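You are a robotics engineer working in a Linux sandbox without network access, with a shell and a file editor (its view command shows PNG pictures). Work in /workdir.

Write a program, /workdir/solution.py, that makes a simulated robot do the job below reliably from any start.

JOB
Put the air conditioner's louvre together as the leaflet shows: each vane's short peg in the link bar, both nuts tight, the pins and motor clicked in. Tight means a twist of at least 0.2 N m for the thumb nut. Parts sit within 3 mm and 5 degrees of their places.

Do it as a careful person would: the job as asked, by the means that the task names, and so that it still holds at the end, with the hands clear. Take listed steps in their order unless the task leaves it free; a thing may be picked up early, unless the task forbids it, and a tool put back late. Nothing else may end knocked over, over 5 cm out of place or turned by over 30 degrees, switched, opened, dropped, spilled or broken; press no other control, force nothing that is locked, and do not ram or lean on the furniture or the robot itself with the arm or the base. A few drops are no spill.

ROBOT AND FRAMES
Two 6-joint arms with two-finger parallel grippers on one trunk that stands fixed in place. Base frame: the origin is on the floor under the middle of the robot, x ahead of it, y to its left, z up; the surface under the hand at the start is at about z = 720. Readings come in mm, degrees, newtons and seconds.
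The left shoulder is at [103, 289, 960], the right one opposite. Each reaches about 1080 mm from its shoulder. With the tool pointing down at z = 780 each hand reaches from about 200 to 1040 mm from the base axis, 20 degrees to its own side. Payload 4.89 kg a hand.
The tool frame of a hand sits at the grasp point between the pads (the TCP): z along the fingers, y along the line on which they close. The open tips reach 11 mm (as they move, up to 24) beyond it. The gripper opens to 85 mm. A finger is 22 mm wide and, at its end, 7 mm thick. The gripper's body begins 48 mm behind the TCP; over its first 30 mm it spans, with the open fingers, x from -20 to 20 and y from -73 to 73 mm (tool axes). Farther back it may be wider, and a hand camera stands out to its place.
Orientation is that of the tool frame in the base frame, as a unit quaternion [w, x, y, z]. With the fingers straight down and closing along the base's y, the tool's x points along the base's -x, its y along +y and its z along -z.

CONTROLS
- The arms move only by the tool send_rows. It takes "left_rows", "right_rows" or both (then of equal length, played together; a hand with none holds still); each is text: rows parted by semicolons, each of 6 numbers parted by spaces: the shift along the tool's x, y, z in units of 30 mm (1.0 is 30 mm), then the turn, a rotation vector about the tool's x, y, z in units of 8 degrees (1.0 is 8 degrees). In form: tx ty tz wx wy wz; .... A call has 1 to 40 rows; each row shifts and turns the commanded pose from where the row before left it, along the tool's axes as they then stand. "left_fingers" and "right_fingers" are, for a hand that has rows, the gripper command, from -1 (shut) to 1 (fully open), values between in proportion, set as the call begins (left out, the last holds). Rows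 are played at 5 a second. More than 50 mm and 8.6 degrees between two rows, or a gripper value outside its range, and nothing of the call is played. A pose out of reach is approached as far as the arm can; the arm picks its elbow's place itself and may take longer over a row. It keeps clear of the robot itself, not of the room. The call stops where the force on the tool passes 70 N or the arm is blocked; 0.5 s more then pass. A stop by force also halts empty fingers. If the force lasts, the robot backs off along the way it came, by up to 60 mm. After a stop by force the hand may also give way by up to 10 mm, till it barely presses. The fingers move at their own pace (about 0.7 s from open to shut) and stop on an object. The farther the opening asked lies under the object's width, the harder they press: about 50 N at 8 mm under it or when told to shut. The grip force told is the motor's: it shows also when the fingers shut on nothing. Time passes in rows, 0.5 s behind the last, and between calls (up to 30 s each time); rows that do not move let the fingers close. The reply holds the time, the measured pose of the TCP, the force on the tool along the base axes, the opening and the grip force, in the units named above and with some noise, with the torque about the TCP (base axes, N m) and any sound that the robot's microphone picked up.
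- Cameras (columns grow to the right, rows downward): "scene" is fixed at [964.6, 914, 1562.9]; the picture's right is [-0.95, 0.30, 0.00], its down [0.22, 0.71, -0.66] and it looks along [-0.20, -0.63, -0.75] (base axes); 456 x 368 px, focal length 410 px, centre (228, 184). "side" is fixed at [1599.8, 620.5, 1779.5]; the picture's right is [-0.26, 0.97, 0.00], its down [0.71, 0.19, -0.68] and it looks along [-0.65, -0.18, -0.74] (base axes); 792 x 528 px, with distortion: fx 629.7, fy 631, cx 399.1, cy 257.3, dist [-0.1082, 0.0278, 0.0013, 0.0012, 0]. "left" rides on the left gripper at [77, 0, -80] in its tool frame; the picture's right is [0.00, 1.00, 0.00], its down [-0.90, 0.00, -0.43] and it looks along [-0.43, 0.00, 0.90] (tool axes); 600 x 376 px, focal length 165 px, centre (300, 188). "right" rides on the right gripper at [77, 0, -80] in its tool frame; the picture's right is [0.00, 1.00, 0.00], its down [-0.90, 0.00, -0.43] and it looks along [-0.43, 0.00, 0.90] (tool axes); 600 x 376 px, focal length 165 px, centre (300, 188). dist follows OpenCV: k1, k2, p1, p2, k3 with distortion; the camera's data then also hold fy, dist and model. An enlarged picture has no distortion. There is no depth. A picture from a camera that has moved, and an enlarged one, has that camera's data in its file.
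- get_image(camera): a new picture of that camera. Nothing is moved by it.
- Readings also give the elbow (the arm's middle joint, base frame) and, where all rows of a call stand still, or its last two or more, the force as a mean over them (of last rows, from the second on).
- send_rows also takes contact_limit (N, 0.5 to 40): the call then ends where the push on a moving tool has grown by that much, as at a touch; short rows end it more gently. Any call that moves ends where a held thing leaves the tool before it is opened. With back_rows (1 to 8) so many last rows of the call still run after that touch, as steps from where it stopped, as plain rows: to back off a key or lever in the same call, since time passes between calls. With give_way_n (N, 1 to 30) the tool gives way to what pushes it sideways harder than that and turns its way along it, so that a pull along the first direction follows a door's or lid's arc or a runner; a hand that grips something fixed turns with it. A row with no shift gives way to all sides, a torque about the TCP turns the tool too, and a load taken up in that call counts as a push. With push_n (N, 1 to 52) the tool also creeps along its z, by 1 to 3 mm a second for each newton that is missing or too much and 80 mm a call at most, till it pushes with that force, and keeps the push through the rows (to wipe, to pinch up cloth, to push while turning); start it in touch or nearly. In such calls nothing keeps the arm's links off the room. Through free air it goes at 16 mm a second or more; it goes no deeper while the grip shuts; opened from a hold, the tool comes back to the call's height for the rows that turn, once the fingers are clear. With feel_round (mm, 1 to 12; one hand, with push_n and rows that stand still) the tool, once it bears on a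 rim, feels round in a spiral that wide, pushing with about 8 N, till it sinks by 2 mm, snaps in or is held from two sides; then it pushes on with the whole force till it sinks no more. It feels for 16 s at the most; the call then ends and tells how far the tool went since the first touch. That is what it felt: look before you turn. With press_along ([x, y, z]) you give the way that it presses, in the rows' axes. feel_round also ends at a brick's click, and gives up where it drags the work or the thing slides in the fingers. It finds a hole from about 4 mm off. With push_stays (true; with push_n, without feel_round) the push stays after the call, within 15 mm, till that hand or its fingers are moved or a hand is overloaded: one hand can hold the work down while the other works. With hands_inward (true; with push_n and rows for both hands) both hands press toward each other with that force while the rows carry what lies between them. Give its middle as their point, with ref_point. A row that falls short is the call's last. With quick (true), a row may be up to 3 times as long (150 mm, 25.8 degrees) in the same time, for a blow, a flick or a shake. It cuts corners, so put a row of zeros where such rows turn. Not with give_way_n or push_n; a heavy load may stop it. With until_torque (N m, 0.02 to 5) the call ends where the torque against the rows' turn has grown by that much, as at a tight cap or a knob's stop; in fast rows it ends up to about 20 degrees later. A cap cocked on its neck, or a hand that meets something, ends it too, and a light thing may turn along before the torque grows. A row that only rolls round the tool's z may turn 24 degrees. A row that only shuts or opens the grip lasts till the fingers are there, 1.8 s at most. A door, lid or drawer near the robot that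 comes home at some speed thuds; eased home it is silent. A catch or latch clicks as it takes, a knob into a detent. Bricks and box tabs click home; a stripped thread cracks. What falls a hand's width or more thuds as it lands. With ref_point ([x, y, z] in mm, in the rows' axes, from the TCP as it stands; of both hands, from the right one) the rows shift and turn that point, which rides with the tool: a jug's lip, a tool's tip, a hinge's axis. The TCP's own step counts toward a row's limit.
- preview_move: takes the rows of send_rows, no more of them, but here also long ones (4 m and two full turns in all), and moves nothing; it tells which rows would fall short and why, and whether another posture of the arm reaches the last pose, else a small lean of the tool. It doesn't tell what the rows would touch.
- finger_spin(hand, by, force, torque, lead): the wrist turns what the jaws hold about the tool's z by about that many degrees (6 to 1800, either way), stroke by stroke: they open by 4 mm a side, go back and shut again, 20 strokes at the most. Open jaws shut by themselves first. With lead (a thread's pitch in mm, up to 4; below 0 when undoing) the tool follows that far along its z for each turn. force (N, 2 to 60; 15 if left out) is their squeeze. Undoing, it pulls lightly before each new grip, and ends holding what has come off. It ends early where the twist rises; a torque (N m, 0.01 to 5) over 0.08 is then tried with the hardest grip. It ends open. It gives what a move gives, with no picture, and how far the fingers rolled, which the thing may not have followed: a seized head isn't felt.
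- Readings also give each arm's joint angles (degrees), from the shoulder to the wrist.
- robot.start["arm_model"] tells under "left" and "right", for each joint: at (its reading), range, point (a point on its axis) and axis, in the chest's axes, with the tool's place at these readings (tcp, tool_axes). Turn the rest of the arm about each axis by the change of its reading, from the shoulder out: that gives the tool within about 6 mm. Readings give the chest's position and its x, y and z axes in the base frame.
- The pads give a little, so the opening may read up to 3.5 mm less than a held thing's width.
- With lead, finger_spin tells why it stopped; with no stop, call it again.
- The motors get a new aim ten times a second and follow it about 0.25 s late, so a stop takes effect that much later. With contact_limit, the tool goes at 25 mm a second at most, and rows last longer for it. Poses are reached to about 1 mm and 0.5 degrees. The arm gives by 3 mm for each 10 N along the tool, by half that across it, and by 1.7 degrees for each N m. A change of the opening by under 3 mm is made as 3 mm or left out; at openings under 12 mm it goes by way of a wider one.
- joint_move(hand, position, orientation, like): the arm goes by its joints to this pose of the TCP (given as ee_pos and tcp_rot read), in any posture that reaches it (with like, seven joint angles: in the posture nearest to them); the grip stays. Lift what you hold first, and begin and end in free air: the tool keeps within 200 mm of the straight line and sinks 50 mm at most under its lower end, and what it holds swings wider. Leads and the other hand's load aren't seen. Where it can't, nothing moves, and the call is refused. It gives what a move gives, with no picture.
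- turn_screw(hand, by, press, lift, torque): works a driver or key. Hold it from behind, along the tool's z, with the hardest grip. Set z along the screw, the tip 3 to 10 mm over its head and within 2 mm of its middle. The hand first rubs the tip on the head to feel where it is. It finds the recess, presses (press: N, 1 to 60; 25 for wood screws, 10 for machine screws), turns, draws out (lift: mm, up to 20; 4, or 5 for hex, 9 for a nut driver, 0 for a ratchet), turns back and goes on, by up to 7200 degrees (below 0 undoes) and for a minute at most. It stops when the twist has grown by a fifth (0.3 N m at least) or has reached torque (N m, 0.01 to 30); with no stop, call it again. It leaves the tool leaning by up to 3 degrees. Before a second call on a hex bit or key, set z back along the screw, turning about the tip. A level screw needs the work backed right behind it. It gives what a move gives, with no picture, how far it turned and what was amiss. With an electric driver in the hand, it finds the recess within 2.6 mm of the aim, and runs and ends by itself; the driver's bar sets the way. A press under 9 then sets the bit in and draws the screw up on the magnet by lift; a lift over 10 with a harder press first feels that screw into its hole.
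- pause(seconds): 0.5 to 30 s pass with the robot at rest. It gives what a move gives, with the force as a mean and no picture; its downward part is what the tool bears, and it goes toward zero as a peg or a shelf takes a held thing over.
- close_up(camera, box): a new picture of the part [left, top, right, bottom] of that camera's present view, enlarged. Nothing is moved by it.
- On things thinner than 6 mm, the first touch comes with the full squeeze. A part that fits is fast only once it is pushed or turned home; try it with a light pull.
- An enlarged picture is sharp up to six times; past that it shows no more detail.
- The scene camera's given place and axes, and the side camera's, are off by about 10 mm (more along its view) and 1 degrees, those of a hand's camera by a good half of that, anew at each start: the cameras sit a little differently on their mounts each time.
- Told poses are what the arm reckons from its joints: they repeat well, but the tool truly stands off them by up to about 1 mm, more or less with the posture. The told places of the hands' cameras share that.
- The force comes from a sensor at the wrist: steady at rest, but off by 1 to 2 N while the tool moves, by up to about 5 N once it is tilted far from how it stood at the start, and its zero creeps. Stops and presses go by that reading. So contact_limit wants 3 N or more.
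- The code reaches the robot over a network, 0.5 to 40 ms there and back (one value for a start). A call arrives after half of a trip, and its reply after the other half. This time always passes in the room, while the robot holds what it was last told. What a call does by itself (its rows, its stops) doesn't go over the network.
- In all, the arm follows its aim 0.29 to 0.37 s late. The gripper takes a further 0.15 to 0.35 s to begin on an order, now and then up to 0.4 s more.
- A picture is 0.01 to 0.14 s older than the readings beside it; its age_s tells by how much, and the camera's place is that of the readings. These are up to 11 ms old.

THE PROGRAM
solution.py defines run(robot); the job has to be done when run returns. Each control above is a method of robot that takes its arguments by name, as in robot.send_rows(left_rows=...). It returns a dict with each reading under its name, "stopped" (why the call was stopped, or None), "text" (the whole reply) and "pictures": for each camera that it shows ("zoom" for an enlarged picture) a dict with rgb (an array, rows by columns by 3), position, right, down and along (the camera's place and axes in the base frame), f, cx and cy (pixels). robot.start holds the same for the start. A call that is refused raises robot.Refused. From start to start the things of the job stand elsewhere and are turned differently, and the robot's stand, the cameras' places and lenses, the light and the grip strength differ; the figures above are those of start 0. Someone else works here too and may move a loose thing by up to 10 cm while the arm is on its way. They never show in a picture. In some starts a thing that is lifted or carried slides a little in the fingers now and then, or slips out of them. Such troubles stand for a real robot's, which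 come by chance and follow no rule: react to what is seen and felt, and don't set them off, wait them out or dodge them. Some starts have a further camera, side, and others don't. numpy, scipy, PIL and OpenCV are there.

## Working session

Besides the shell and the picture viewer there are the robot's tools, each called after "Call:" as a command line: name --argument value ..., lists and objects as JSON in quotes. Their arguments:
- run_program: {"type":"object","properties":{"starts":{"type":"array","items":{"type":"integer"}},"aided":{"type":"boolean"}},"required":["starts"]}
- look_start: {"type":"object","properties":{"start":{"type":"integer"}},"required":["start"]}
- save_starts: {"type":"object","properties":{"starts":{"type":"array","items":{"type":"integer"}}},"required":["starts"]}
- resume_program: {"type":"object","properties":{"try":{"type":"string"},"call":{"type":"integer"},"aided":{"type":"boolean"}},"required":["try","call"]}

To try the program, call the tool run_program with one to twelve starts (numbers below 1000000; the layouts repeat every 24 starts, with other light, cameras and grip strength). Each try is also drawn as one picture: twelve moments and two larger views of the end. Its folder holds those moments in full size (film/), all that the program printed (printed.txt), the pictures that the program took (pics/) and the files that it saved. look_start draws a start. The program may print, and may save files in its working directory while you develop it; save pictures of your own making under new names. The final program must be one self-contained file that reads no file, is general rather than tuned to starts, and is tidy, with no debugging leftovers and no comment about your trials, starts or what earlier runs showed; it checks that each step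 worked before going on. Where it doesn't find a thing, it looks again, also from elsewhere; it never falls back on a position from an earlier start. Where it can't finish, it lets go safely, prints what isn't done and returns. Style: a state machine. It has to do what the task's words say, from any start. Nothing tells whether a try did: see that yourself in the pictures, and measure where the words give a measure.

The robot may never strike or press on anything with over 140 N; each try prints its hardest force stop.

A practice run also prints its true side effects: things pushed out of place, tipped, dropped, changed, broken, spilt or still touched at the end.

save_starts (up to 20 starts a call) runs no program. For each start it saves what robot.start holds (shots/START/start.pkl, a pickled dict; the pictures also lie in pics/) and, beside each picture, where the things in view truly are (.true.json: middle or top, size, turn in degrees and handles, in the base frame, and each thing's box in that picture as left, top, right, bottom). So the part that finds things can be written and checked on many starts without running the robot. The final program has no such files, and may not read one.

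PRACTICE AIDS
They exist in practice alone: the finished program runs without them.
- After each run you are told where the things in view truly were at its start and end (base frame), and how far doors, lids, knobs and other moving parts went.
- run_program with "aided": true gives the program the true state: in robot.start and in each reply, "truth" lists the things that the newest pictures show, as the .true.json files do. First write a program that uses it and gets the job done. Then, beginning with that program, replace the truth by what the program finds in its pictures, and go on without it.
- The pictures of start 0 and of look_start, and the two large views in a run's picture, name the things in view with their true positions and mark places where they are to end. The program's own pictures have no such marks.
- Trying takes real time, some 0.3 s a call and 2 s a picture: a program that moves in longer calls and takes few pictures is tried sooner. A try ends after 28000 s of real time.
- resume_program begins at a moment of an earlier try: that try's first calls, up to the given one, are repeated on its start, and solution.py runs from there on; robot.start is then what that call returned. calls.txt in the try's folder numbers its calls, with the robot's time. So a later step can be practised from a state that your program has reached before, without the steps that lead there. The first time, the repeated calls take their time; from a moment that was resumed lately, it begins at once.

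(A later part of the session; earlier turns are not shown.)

Call:
run_program --starts '[36]'

```text
start 36: the program ran to its end; ended at 99 s after 53 calls; force stops 0; side effects: none; picture: runs/012_start36/film.png
truly, at the start (base frame, mm): louvre frame middle [771.0, 234.0, 805.0], turned 142.0 degrees; link bar middle [536.0, -8.0, 748.0], turned -47.0 degrees; louvre vane middle [1090.0, 421.0, 733.0], turned 45.0 degrees; louvre vane middle [948.0, 423.0, 740.0], turned 129.0 degrees; louvre vane middle [854.0, 444.0, 730.0], turned 115.0 degrees; louvre vane middle [1000.0, 360.0, 743.0], turned 139.0 degrees; louvre vane middle [856.0, 513.0, 733.0], turned 135.0 degrees; louvre vane middle [979.0, 530.0, 732.0], turned 48.0 degrees; louvre vane middle [1074.0, 379.0, 742.0], turned 103.0 degrees; top rail middle [584.0, 37.0, 741.0], turned -47.0 degrees; thumb nut middle [486.0, -146.0, 734.0], turned 38.0 degrees; thumb nut middle [397.0, -46.0, 734.0], turned -5.0 degrees; pivot pin middle [367.0, 39.0, 731.0], turned -59.0 degrees; pivot pin middle [516.0, -35.0, 731.0], turned -170.0 degrees; pivot pin middle [397.0, 100.0, 727.0], turned 154.0 degrees; pivot pin middle [436.0, 147.0, 727.0], turned 129.0 degrees
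truly, at the end (base frame, mm): louvre frame middle [771.0, 234.0, 805.0], turned 142.0 degrees; link bar middle [536.0, -8.0, 748.0], turned -47.0 degrees; louvre vane middle [1090.0, 421.0, 733.0], turned 45.0 degrees; louvre vane middle [948.0, 423.0, 740.0], turned 129.0 degrees; louvre vane middle [854.0, 444.0, 730.0], turned 115.0 degrees; louvre vane middle [1000.0, 360.0, 743.0], turned 139.0 degrees; louvre vane middle [856.0, 513.0, 733.0], turned 135.0 degrees; louvre vane middle [979.0, 530.0, 732.0], turned 48.0 degrees; louvre vane middle [1074.0, 379.0, 742.0], turned 103.0 degrees; top rail middle [584.0, 37.0, 741.0], turned -47.0 degrees; thumb nut middle [486.0, -146.0, 734.0], turned 38.0 degrees; thumb nut middle [397.0, -46.0, 734.0], turned -5.0 degrees; pivot pin middle [367.0, 39.0, 731.0], turned -59.0 degrees; pivot pin middle [516.0, -35.0, 731.0], turned -170.0 degrees; pivot pin middle [397.0, 100.0, 727.0], turned 154.0 degrees; pivot pin middle [436.0, 147.0, 727.0], turned 129.0 degrees
survey cpu 32.405390451 wall 60.451138496398926
wall 128.46213555335999 2 /workdir/runs/012_start36 [':', '389352', 'kB', 'VmRSS:']
```

```bash
cd /workdir && ls && wc -l src/*.py && cat build.sh && cat src/00_header.py src/10_geometry.py src/20_shape.py
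```

```text
build.sh
dev
m.py
montage.py
pics
runs
shots
solution.py
src
start0
v
   23 src/00_header.py
   92 src/10_geometry.py
  153 src/20_shape.py
  173 src/25_models.py
  147 src/30_view.py
  136 src/35_search.py
  205 src/40_arm.py
   27 src/50_planning.py
  108 src/55_cell.py
 1064 total
#!/bin/bash
cd /workdir; cat src/*.py "$@" > solution.py; python3 -c "import ast;ast.parse(open('solution.py').read())"
"""Puts the air conditioner's louvre together as its leaflet shows.

Every part is found and measured by fitting its edge model to pictures of the hand cameras.
A part that lies on its side is passed from hand to hand until the fitting hand holds it upright.
Lengths are in mm, angles in degrees and forces in N unless a name says otherwise.
"""

import functools
import itertools

import cv2
import numpy as np
from scipy.spatial.transform import Rotation

TABLE = 720.0                           # height of the table top
FAINT_EDGE, CLEAR_EDGE = 0.008, 0.04    # relative change of brightness over a pixel
DIRECTIONS = 12                         # edge directions told apart in a coarse search
ROW_SHIFT, ROW_TURN = 45.0, 8.0         # the longest row that is sent
TOUCH = 4.0                             # the push that counts as a touch


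class Setback(Exception):
    """A step did not work as planned, so the robot has to look again."""


# ---------------------------------------------------------------- geometry

EX, EY, EZ = np.eye(3)


def unit(v):
    v = np.asarray(v, float)
    return v / np.maximum(np.linalg.norm(v, axis=-1, keepdims=True), 1e-12)


def turn(axis, degrees):
    return Rotation.from_rotvec(unit(axis) * np.radians(degrees)).as_matrix()


def heading(degrees):
    return np.array([np.cos(np.radians(degrees)), np.sin(np.radians(degrees)), 0.0])


def bearing(v):
    return float(np.degrees(np.arctan2(v[1], v[0])))


def angle_between(a, b):
    return float(np.degrees(np.arccos(np.clip(unit(a) @ unit(b), -1, 1))))


def axes_from(z, y):
    """The rotation whose z axis is z and whose y axis is as near to y as can be."""
    z = unit(z)
    x = np.cross(y, z)
    if np.linalg.norm(x) < 1e-6:
        x = np.cross(np.roll(z, 1) + EX, z)
    x = unit(x)
    return np.column_stack([x, np.cross(z, x), z])


def evenly(rows, most):
    return rows[np.linspace(0, len(rows) - 1, min(len(rows), most)).astype(int)]


def grid(*steps):
    return np.array(list(itertools.product(*steps)), float)


class Pose:
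    """A rigid transform: position p in mm and rotation matrix R."""

    def __init__(self, p=(0, 0, 0), R=None):
        self.p = np.array(p, float)
        self.R = np.eye(3) if R is None else np.array(R, float)

    x = property(lambda self: self.R[:, 0])
    y = property(lambda self: self.R[:, 1])
    z = property(lambda self: self.R[:, 2])

    def __matmul__(self, other):
        return Pose(self(other.p), self.R @ other.R)

    def __call__(self, points):
        return np.asarray(points, float) @ self.R.T + self.p

    def local(self, points):
        return (np.asarray(points, float) - self.p) @ self.R

    def inverse(self):
        return Pose(-self.p @ self.R, self.R.T)

    def shifted(self, by):
        return Pose(self.p + by, self.R)

    def nudged(self, twist):
        """Shifted and turned along its own axes (mm, radians)."""
        return self @ Pose(twist[:3], Rotation.from_rotvec(twist[3:]).as_matrix())

    def twist_to(self, other):
        step = self.inverse() @ other
        return np.r_[step.p, Rotation.from_matrix(step.R).as_rotvec()]

    def gap_to(self, other):
        """Distance in mm and angle in degrees."""
        twist = self.twist_to(other)
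        return np.linalg.norm(twist[:3]), np.degrees(np.linalg.norm(twist[3:]))

    def toward(self, other, share):
        return self.nudged(self.twist_to(other) * share)


def pointing_down(position, camera_bearing):
    """A tool pose with the fingers straight down and the camera toward that bearing."""
    return Pose(position, axes_from(-EZ, heading(camera_bearing - 90)))


# ---------------------------------------------------------------- shapes

def spread(a, b, step):
    """Shares from 0 to 1 that sample the way from a to b about every step."""
    count = max(1, int(round(np.linalg.norm(np.subtract(b, a)) / step)))
    return (np.arange(count) + 0.5) / count


class Shape:
    """A rigid thing as edges that a camera can see and as solids that hide and obstruct.

    An edge sample has a place, a direction, the normals of its two faces and a shade:
    the direction toward its darker side where that is known, else zero."""

    def __init__(self, grain=6.0):
        self.grain = grain                  # the least spacing of the balls that fill it
        self.edges = np.zeros((0, 5, 3))
        self.rounds = np.zeros((0, 6))      # centre x, y, z, radius, slope, side
        self.boxes = np.zeros((0, 2, 3))    # middle, half size
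        self.rods = np.zeros((0, 5))        # middle x, y, z, radius, half length

    def add_edges(self, *columns):
        columns = np.broadcast_arrays(*(np.asarray(c, float) for c in columns))
        self.edges = np.concatenate([self.edges, np.stack(columns, 1)])

    def line(self, a, b, face, other_face, step, shade=(0, 0, 0)):
        a, b = np.array(a, float), np.array(b, float)
        places = a + np.outer(spread(a, b, step), b - a)
        self.add_edges(places, unit(b - a), face, other_face, shade)

    def ring(self, centre, radius, up, count=24, hole=False):
        """The rim of a flat face that looks along up * z, or of a hole in that face."""
        angles = (np.arange(count) + 0.5) * 2 * np.pi / count
        out = np.column_stack([np.cos(angles), np.sin(angles), 0 * angles])
        self.add_edges(np.add(centre, radius * out), np.cross(EZ, out), up * EZ,
                       up * EZ if hole else out, -out * hole)

    def solid(self, low, high):
        low, high = np.array(low, float), np.array(high, float)
        self.boxes = np.concatenate([self.boxes, [[(low + high) / 2, (high - low) / 2]]])

    def block(self, low, high, step, bottom=True):
        self.solid(low, high)
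        ends = np.array([low, high], float)
        for along in range(3):
            i, j = (along + 1) % 3, (along + 2) % 3
            for side_i, side_j in itertools.product((0, 1), repeat=2):
                a, b = ends.copy()
                a[i] = b[i] = ends[side_i, i]
                a[j] = b[j] = ends[side_j, j]
                if bottom or b[2] > ends[0, 2]:
                    self.line(a, b, np.eye(3)[i] * (2 * side_i - 1), np.eye(3)[j] * (2 * side_j - 1), step)

    def lathe(self, profile, step, at=(0, 0), solid=True):
        """A turned surface round the z axis through at; the profile is pairs of z and radius."""
        for (z0, r0), (z1, r1) in zip(profile, profile[1:]):
            for share, side in itertools.product(spread([z0, r0], [z1, r1], step), (-1, 1)):
                row = [*at, z0 + share * (z1 - z0), r0 + share * (r1 - r0), (r1 - r0) / (z1 - z0), side]
                self.rounds = np.vstack([self.rounds, row])
            if solid:
                self.rods = np.vstack([self.rods, [*at, (z0 + z1) / 2, min(r0, r1), abs(z1 - z0) / 2]])

    def outline(self, eye):
        """Places, directions and shades of all samples, and which of them face the eye."""
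        places, directions, face, other_face, shades = self.edges.transpose(1, 0, 2)
        sight = unit(eye - places)
        facing = np.maximum((sight * face).sum(1), (sight * other_face).sum(1)) > 0.08
        centres, (radii, slopes, sides) = self.rounds[:, :3], self.rounds[:, 3:].T
        to_eye = eye - centres
        cosine = (radii + slopes * to_eye[:, 2]) / np.maximum(np.hypot(to_eye[:, 0], to_eye[:, 1]), 1e-6)
        angles = np.arctan2(to_eye[:, 1], to_eye[:, 0]) + sides * np.arccos(np.clip(cosine, -1, 1))
        out = np.column_stack([np.cos(angles), np.sin(angles), 0 * angles])
        return (np.vstack([places, centres + radii[:, None] * out]),
                np.vstack([directions, unit(EZ + slopes[:, None] * out)]),
                np.vstack([shades, 0 * out]),
                np.r_[facing, np.abs(cosine) < 0.95])

    def visible_outline(self, eye):
        """The samples that the eye sees: places, the directions across them, and their shades (-1, 0, 1)."""
        places, directions, shades, seen = self.outline(eye)
        across = np.cross(directions, unit(places - eye))
        seen &= np.linalg.norm(across, axis=1) > 0.15
        seen[seen] = ~self.hides(eye, places[seen], -0.25)
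        across = unit(across[seen])
        return places[seen], across, np.sign((across * shades[seen]).sum(1))

    def hides(self, eye, points, swell):
        """Which points lie behind the solids, when these are grown by swell mm."""
        rays = points - eye
        housing = 35 / np.linalg.norm(rays, axis=1, keepdims=True)      # the camera's own housing hides nothing
        rays = np.where(np.abs(rays) < 1e-9, 1e-9, rays)[:, None]
        middle, half = self.boxes[:, 0] - eye, np.maximum(self.boxes[:, 1] + swell, 0)
        a, b = (middle - half) / rays, (middle + half) / rays
        enter, leave = np.minimum(a, b).max(2), np.maximum(a, b).min(2)
        hidden = (np.maximum(enter, housing) < np.minimum(leave, 1)).any(1)
        middle, radii, half = self.rods[:, :3] - eye, self.rods[:, 3] + swell, self.rods[:, 4] + swell
        a, b = (middle[:, 2] - half) / rays[..., 2], (middle[:, 2] + half) / rays[..., 2]
        flat = (rays[..., :2] ** 2).sum(2)
        nearest = (rays[..., :2] * middle[:, :2]).sum(2) / flat
        chord = np.sqrt(np.maximum(nearest ** 2 - ((middle[:, :2] ** 2).sum(1) - radii ** 2) / flat, 0))
        enter = np.maximum(np.minimum(a, b), nearest - chord)
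        leave = np.minimum(np.maximum(a, b), nearest + chord)
        return hidden | (np.maximum(enter, housing) < np.minimum(leave, 1)).any(1)

    def distance(self, points):
        """Signed distance from each point to the nearest solid."""
        points = points[:, None]
        in_box = np.abs(points - self.boxes[:, 0]) - self.boxes[:, 1]
        to_rod = points - self.rods[:, :3]
        in_rod = np.stack([np.hypot(to_rod[..., 0], to_rod[..., 1]), np.abs(to_rod[..., 2])], 2) - self.rods[:, 3:]
        each = [np.linalg.norm(np.maximum(d, 0), axis=2) + np.minimum(d.max(2), 0) for d in (in_box, in_rod)]
        return np.hstack(each).min(1)

    def balls(self):
        """Balls that fill the solids: rows of centre and radius."""
        rods = [(rod[:3], rod[[3, 3, 4]]) for rod in self.rods]
        balls = []
        for middle, half in [*self.boxes, *rods]:
            radius = half.min()
            counts = np.ceil((half - radius) / max(0.8 * radius, self.grain) - 0.05).astype(int)
            steps = [np.linspace(-h, h, n + 1) if n else [0] for h, n in zip(half - radius, counts)]
            balls += [[*(middle + offset), radius] for offset in itertools.product(*steps)]
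        return np.array(balls)

    def bounds(self):
        """Centre and radius of a ball round the whole shape."""
        centres, radii = self.balls[:, :3], self.balls[:, 3]
        centre = (centres.min(0) + centres.max(0)) / 2
        return centre, (np.linalg.norm(centres - centre, axis=1) + 1.8 * radii).max()


def placed(balls, pose):
    return np.column_stack([pose(balls[:, :3]), balls[:, 3]])


def gap_between(balls, others):
    distances = np.linalg.norm(balls[:, None, :3] - others[:, :3], axis=2)
    return (distances - balls[:, 3:] - others[:, 3]).min()


def gap_to_shapes(balls, shapes, enough=50.0):
    """The least gap between the balls and the pairs of shape and pose, counted up to enough."""
    gap = enough
    for shape, pose in shapes:
        centre, radius = shape.bounds
        near = balls[np.linalg.norm(balls[:, :3] - pose(centre), axis=1) - balls[:, 3] - radius < gap]
        if len(near):
            gap = min(gap, (shape.distance(pose.local(near[:, :3])) - near[:, 3]).min())
    return gap
```

```bash
cd /workdir && cat src/25_models.py src/30_view.py
```

```text
# ---------------------------------------------------------------- the parts

HOLES = 34.0 * np.arange(-3, 4)     # along the frame, from left to right as seen from its front
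STUDS = (-137.0, 137.0)
BASE_HEIGHT, POST_HEIGHT, STUD_TOP, RAIL_THICKNESS = 24.0, 124.0, 146.0, 10.0
CHANNEL, CHANNEL_DEPTH = 18.0, 7.0
BLADE = (-14.6, 24.1)               # the vane's edges, from its axis toward the short peg
SHANK = 19.0


def frame_shape():
    """Origin in the middle hole of the base; y points to the channel at the back."""
    frame = Shape()
    frame.block([-150, -42, -BASE_HEIGHT], [150, 42, 0], 10, bottom=False)
    for x in HOLES:
        frame.ring([x, 0, 0], 3.65, 1, 12, hole=True)
    for side in (-1, 1):
        y, x = CHANNEL + 7 * side, STUDS[1] * side
        frame.line([-116, y, 0], [116, y, 0], EZ, EZ, 8, -side * EY)
        frame.line([116 * side, CHANNEL - 7, 0], [116 * side, CHANNEL + 7, 0], EZ, EZ, 2.5, -side * EX)
        frame.block([x - 8.8, -17.4, 0], [x + 8.8, 17.4, POST_HEIGHT - 0.5], 8, bottom=False)
        frame.lathe([(POST_HEIGHT, 2.95), (STUD_TOP - 1, 2.95)], 2, (x, 0))
        frame.ring([x, 0, STUD_TOP], 2.0, 1, 8)
    return frame


def link_shape():
    """Origin in the middle hole of the top face."""
    link = Shape()
    link.block([-113, -6, -6], [113, 6, 0], 4)
    for x in HOLES:
        link.ring([x, 0, 0], 3.3, 1, 12, hole=True)
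    for x in (-17, 17):
        link.block([x - 3.8, -5.8, 0], [x + 3.8, 5.8, 17.5], 3, bottom=False)
    return link


def rail_shape():
    """Origin under the middle hole."""
    rail = Shape(grain=10)
    rail.block([-148, -17, 0], [148, 17, RAIL_THICKNESS], 6)
    for x in (*HOLES, *STUDS):
        rail.ring([x, 0, RAIL_THICKNESS], 3.4 if x in STUDS else 2.8, 1, 12, hole=True)
    return rail


def vane_shape():
    """Origin under the lower hub; y points to the short peg."""
    vane = Shape(grain=10)
    vane.lathe([(-16, 2.0), (-13.7, 3.4), (0, 3.4)], 1.5)
    vane.lathe([(0, 7.45), (4.1, 7.45)], 1.5)
    vane.lathe([(4.1, 7.45), (11.7, 3.2)], 2.5)
    vane.lathe([(103.2, 3.6), (109.3, 7.45)], 2.5)
    vane.lathe([(109.3, 7.45), (122, 7.45)], 1.5)
    vane.lathe([(-7, 1.1), (-4.9, 2.45), (1.8, 2.45)], 1.2, (0, CHANNEL))
    vane.ring([0, 0, -16], 2.0, -1, 6)
    vane.ring([0, 0, 0], 7.45, -1, 16)
    vane.ring([0, 0, 122], 7.45, 1, 20)
    vane.solid([-1.5, BLADE[0], 1.8], [1.5, BLADE[1], 111])
    for y in BLADE:
        vane.line([0, y, 1.8], [0, y, 111], EX, -EX, 5)
        vane.line([0, y, 111], [0, 8 * np.sign(y), 111], EX, -EX, 1.5)
    vane.line([0, BLADE[0], 1.8], [0, -8, 1.8], EX, -EX, 1.5)
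    vane.line([0, 8, 1.8], [0, 15, 1.8], EX, -EX, 1.5)
    return vane


def pin_shape(radius, height, disc=0):
    """A pin, or the motor with the dark disc on its back. Origin under the head."""
    pin = Shape(grain=3)
    pin.lathe([(-SHANK, 1.2), (2.5 - SHANK, 2.9), (0, 2.9)], 1.2)
    pin.lathe([(0, radius), (height, radius)], 1.2)
    pin.ring([0, 0, -SHANK], 1.2, -1, 6)
    pin.ring([0, 0, 0], radius, -1)
    pin.ring([0, 0, height - 0.2], radius - 0.4, 1)
    if disc:
        pin.ring([0, 0, height], disc, 1, 16, hole=True)
    return pin


def nut_shape():
    """Origin under the boss."""
    nut = Shape(grain=3)
    nut.lathe([(0, 7.9), (8, 7.9)], 1.2)
    nut.lathe([(8, 13.7), (20, 13.7)], 1.2)
    for z, radius, up in ((0, 7.9, -1), (8, 13.4, -1), (20, 13.4, 1)):
        nut.ring([0, 0, z], radius, up, 32)
    nut.ring([0, 0, 0], 3.3, -1, 10, hole=True)
    nut.ring([0, 0, 20], 3.3, 1, 10, hole=True)
    return nut


def tray_shape(sockets, radius, height, rests=()):
    """Origin on the table under the middle."""
    tray, half = Shape(grain=20), np.array([165, 124.5, 0])
    tray.solid(-half, half + 4 * EZ)
    for side, (across, along) in itertools.product((-1, 1), ((EX, EY), (EY, EX))):
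        middle, run = half * across * side, half * along
        ends = np.array([middle - run, middle + run - 3 * side * across + 10 * EZ])
        tray.solid(ends.min(0), ends.max(0))
        for inset in (0, 3):
            top = middle + 10 * EZ - inset * side * across
            tray.line(top - run + 20 * along, top + run - 20 * along, EZ, EZ, 20)
    for x, y in sockets:
        tray.lathe([(4, radius), (height, radius)], 10, (x, y))
        tray.ring([x, y, height], radius, 1, 8)
        tray.ring([x, y, height], radius * 0.46, 1, 8, hole=True)
    for x in rests:
        tray.block([x - 2, 2, 4], [x + 2, 116, 16], 30, bottom=False)
    return tray


def rod_shape(low, high, radius):
    rod = Shape()
    rod.lathe([(low, radius), (high, radius)], 5)
    return rod


class Way:
    """A way for a thing to lie: its rotation, and the turn about the vertical after which it looks alike.

    The paint, a range of warmth (red against blue) and one of brightness, covers the patch or else all of it."""

    def __init__(self, rotation, period, paint, patch=None):
        self.rotation, self.period, self.paint, self.patch = rotation, period, paint, patch


class Kind:
    """What things of one kind have in common.

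    The wobble lists the rolls, pitches and yaws by which a thing may be off one of its ways to lie."""

    def __init__(self, name, shape, ways, wobble, count=1, loose=True):
        self.name, self.shape, self.ways, self.count, self.loose = name, shape, ways, count, loose
        self.wobble = grid(*wobble)


class Thing:
    """A thing on the table, and how well the pictures bore its pose out."""

    def __init__(self, kind, pose, support=1.0):
        self.kind, self.pose, self.support = kind, pose, support

    middle = property(lambda self: self.pose(self.kind.shape.bounds[0]))
    body = property(lambda self: (self.kind.shape, self.pose))


def tilted(tilts, paint, patch=None):
    return [Way(turn(EY, tilt), 360 if tilt % 180 else 1, paint, patch) for tilt in tilts]


BLUE, ORANGE, GOLD = ((-1, -0.17), (0, 255)), ((0.42, 1), (0, 255)), ((0.36, 1), (0, 255))
WHITE, GREY = ((-0.15, 0.15), (125, 255)), ((-0.15, 0.16), (0, 255))
SLATE, BLACK = ((-0.16, 0.13), (0, 105)), ((-0.16, 0.13), (0, 66))

YAWING = ([0], [0], np.arange(-2, 2.1, 0.8))
ROCKING, PITCHING = ([0], (-4, 0, 4), (-1, 1)), ([0], (-15, 0, 15), [0])

FRAME = Kind("frame", frame_shape(), [Way(np.eye(3), 360, WHITE)], YAWING, loose=False)
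PARTS_TRAY = Kind("parts tray", tray_shape([*grid((-24, 31, 86), (-33.5, -86.3)), (-74, -58.4)], 7.45, 24, (-74.5, 74.5)),
                  [Way(np.eye(3), 360, GREY)], YAWING, loose=False)
VANE_TRAY = Kind("vane tray", tray_shape([*grid([56.3], (-82, -27.3, 27.3, 82)), *grid([-43.3], (-54.7, 0, 54.7))], 8.7, 21),
                 [Way(np.eye(3), 360, GREY)], YAWING, loose=False)
LINK = Kind("link bar", link_shape(), [Way(np.eye(3), 180, ORANGE), Way(turn(EX, 90), 360, ORANGE)], ROCKING)
VANE = Kind("vane", vane_shape(), tilted((90, -90), SLATE), ((-15, 0, 15), (-8, 0, 8), [0]), 7)
RAIL = Kind("top rail", rail_shape(), [Way(np.eye(3), 180, WHITE)], ROCKING)
NUT = Kind("thumb nut", nut_shape(), tilted((0, 45, 90, 135, 180), BLACK), PITCHING, 2)
PIN = Kind("pin", pin_shape(7.0, 12.0), tilted((0, 60, 90, 120, 180), BLUE), PITCHING, 6)
MOTOR = Kind("motor", pin_shape(14.0, 19.0, 5.5), tilted((0,), BLACK, rod_shape(17, 19, 5.5))
             + tilted((60, 90, 120, 180), GOLD, rod_shape(-SHANK, 0, 3)), PITCHING)
FIXTURES, PARTS = (FRAME, PARTS_TRAY, VANE_TRAY), (LINK, VANE, RAIL, NUT, PIN, MOTOR)


# ---------------------------------------------------------------- pictures and edge fitting

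class View:
    """A picture with its pinhole camera; the camera's axes are right, down and along."""

    def __init__(self, picture, camera, tool=None, screens=()):
        self.rgb = np.asarray(picture["rgb"], np.float32)
        self.camera, self.tool = camera, tool
        self.f = picture["f"]
        self.centre = np.array([picture["cx"], picture["cy"]]) - 0.5
        self.screens = list(screens)        # (shape, pose) of what may stand in the way
        self.smooth = cv2.GaussianBlur(self.rgb, (0, 0), 0.7)
        self.valid = np.pad(np.ones(np.subtract(self.rgb.shape[:2], 8), np.float32), 4)

    def project(self, points):
        seen = self.camera.local(points)
        return self.centre + self.f * seen[..., :2] / np.maximum(seen[..., 2:], 1e-3)

    def rays(self, pixels):
        flat = (np.asarray(pixels, float) - self.centre) / self.f
        return np.concatenate([flat, np.ones_like(flat[..., :1])], -1) @ self.camera.R.T

    def on_level(self, pixels, z):
        rays = self.rays(pixels)
        return self.camera.p + rays * (z - self.camera.p[2]) / np.minimum(rays[..., 2:], -1e-3)

    def shows(self, points, border=3):
        pixels = self.project(points)
        size = np.array(self.rgb.shape[1::-1])
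        seen = np.all((pixels > border) & (pixels < size - 1 - border), axis=1)
        for shape, pose in self.screens:
            seen[seen] = ~shape.hides(pose.local(self.camera.p), pose.local(points[seen]), 0.6)
        return seen

    def outline(self, shape, pose):
        """The shape's visible outline as far as this picture shows it, in the base frame."""
        places, across, shades = shape.visible_outline(pose.local(self.camera.p))
        seen = self.shows(pose(places))
        return pose(places[seen]), across[seen] @ pose.R.T, shades[seen]

    def contrast_across(self, places, across, shades, reach):
        """Edge strength on a line across each sample, a pixel a step, and the mm that a step stands for."""
        pixels = self.project(places)
        normals = unit((across @ self.camera.R)[:, :2])
        per_pixel = 1 / ((self.project(places + across * 0.01) - pixels) * normals).sum(1) * 0.01
        half = int(np.clip(np.ceil(reach / np.median(per_pixel)), 2, 60))
        line = pixels[:, None] + np.arange(-half - 2, half + 3)[:, None] * normals[:, None]
        along = normals[:, None, ::-1] * [1, -1]
        colours = sum(cv2.remap(self.smooth, (line + side * along).astype(np.float32), None, cv2.INTER_LINEAR,
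                                borderMode=cv2.BORDER_REPLICATE) for side in (-1.2, 0, 1.2)) / 3
        slopes = (colours[:, 2:] - colours[:, :-2]) / 2
        strength = np.sqrt((slopes ** 2).mean(2)) / (colours.mean((1, 2))[:, None] + 25)
        strength[shades[:, None] * slopes.sum(2) > 0] = 0
        return strength, per_pixel

    def match(self, shape, pose, reach):
        """For each visible sample the edge that it most likely belongs to, within reach mm.

        Rows hold the place, the direction across, the offset along it in mm, the mm a pixel
        and how clear the edge is (0 to 1)."""
        places, across, shades = self.outline(shape, pose)
        if len(places) == 0:
            return np.zeros((0, 9))
        strength, per_pixel = self.contrast_across(places, across, shades, reach)
        before, peak, after = strength[:, :-2], strength[:, 1:-1], strength[:, 2:]
        half = peak.shape[1] // 2
        steps = np.arange(-half, half + 1)
        appeal = np.sqrt(peak) * ((peak >= before) & (peak > after)) * np.exp(-(steps / half) ** 2)
        rows, best = np.arange(len(places)), appeal.argmax(1)
        before, peak, after = before[rows, best], peak[rows, best], after[rows, best]
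        fraction = np.clip((after - before) / np.maximum(4 * peak - 2 * (before + after), 1e-9), -0.5, 0.5)
        clear = np.clip((peak - FAINT_EDGE) / (CLEAR_EDGE - FAINT_EDGE), 0, 1) * (appeal[rows, best] > 0)
        return np.column_stack([places, across, (steps[best] + fraction) * per_pixel, per_pixel, clear])

    @functools.lru_cache(4)
    def edge_maps(self, tolerance):
        """For each of the directions, how clear an edge across it is within tolerance pixels (0 to 1)."""
        du, dv = (cv2.Sobel(self.smooth, cv2.CV_32F, *order, scale=1 / 8) for order in ((1, 0), (0, 1)))
        light = (cv2.blur(self.smooth.mean(2), (7, 7)) + 25) ** 2
        uu, uv, vv = ((a * b).mean(2) / light for a, b in ((du, du), (du, dv), (dv, dv)))
        disc = cv2.getStructuringElement(cv2.MORPH_ELLIPSE, (2 * tolerance + 1,) * 2)
        maps = []
        for angle in np.arange(DIRECTIONS) * 2 * np.pi / DIRECTIONS:
            excess = (uu - vv) * np.float32(np.cos(angle)) + 2 * uv * np.float32(np.sin(angle)) - 0.6 * (uu + vv)
            clear = np.clip((np.sqrt(np.maximum(excess / 0.4, 0)) - FAINT_EDGE) / CLEAR_EDGE, 0, 1) * self.valid
            maps.append(cv2.blur(cv2.dilate(clear, disc), (tolerance + 1 | 1,) * 2))
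        return np.array(maps)

    def layers(self, across):
        """Which of the edge maps belongs to each of these directions."""
        normals = across @ self.camera.R
        return np.round(np.arctan2(normals[:, 1], normals[:, 0]) / np.pi * DIRECTIONS).astype(int) % DIRECTIONS

    def sample(self, maps, layers, places, shifts):
        """The mean of the maps at the places, for each shift of them."""
        seen = (self.camera.local(places) + (shifts @ self.camera.R)[:, None]).astype(np.float32)
        u, v = (np.clip(self.centre[i] + 0.5 + self.f * seen[..., i] / seen[..., 2], 0, maps.shape[2 - i] - 1)
                .astype(np.int32) for i in (0, 1))
        return maps[layers, v, u].mean(1)

    def agreement(self, shape, pose, shifts, tolerance):
        """How well the shape's edges lie on the picture's (0 to 1), for each shift of the pose."""
        places, across, _ = self.outline(shape, pose)
        if len(places) < 12:
            return np.zeros(len(shifts))
        return self.sample(self.edge_maps(tolerance), self.layers(evenly(across, 90)), evenly(places, 90), shifts)


def twist_slopes(matches, pose):
    """How far each matched sample moves across its edge for a twist of the pose."""
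    places, across = pose.local(matches[:, :3]), matches[:, 3:6] @ pose.R
    return np.hstack([across, np.cross(places, across)])


def robust_step(slopes, matches, reach, pull, stiffness):
    """Least squares that disregards stray matches and is drawn toward pull; gives step and information."""
    offsets, per_pixel, clear = matches[:, 6:].T
    step = np.zeros(slopes.shape[1])
    for tolerance in (1.0, 0.6, 0.4, 0.3):
        scale = np.maximum(reach * tolerance, per_pixel * 0.8)
        weights = clear / (1 + ((offsets - slopes @ step) / scale) ** 2) ** 2 / (per_pixel ** 2 + 0.04)
        information = slopes.T @ (slopes * weights[:, None]) + stiffness
        step = np.linalg.solve(information, slopes.T @ (weights * offsets) + stiffness @ pull)
    return step, information


def support(matches, tolerance=0.35):
    """The share of the samples that have an edge right where they are."""
    if len(matches) < 12:
        return 0.0
    offsets, per_pixel, clear = matches[:, 6:].T
    return float(np.mean(np.sqrt(clear) * (np.abs(offsets) < tolerance + 0.8 * per_pixel)))


def fit(shape, start, views, reaches, slack):
    """The pose near start at which the shape's edges lie on those of the views, and its support.

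    The slack tells how far start may be off: mm along and degrees about the shape's own axes."""
    stiffness = np.diag(1 / np.r_[slack[:3], np.radians(slack[3:])] ** 2)
    pose = start
    for reach in reaches:
        matches = np.vstack([view.match(shape, pose, reach) for view in views])
        step, _ = robust_step(twist_slopes(matches, pose), matches, reach, pose.twist_to(start), stiffness)
        pose = pose.nudged(step)
    return pose, support(np.vstack([view.match(shape, pose, 0.5) for view in views]))
```

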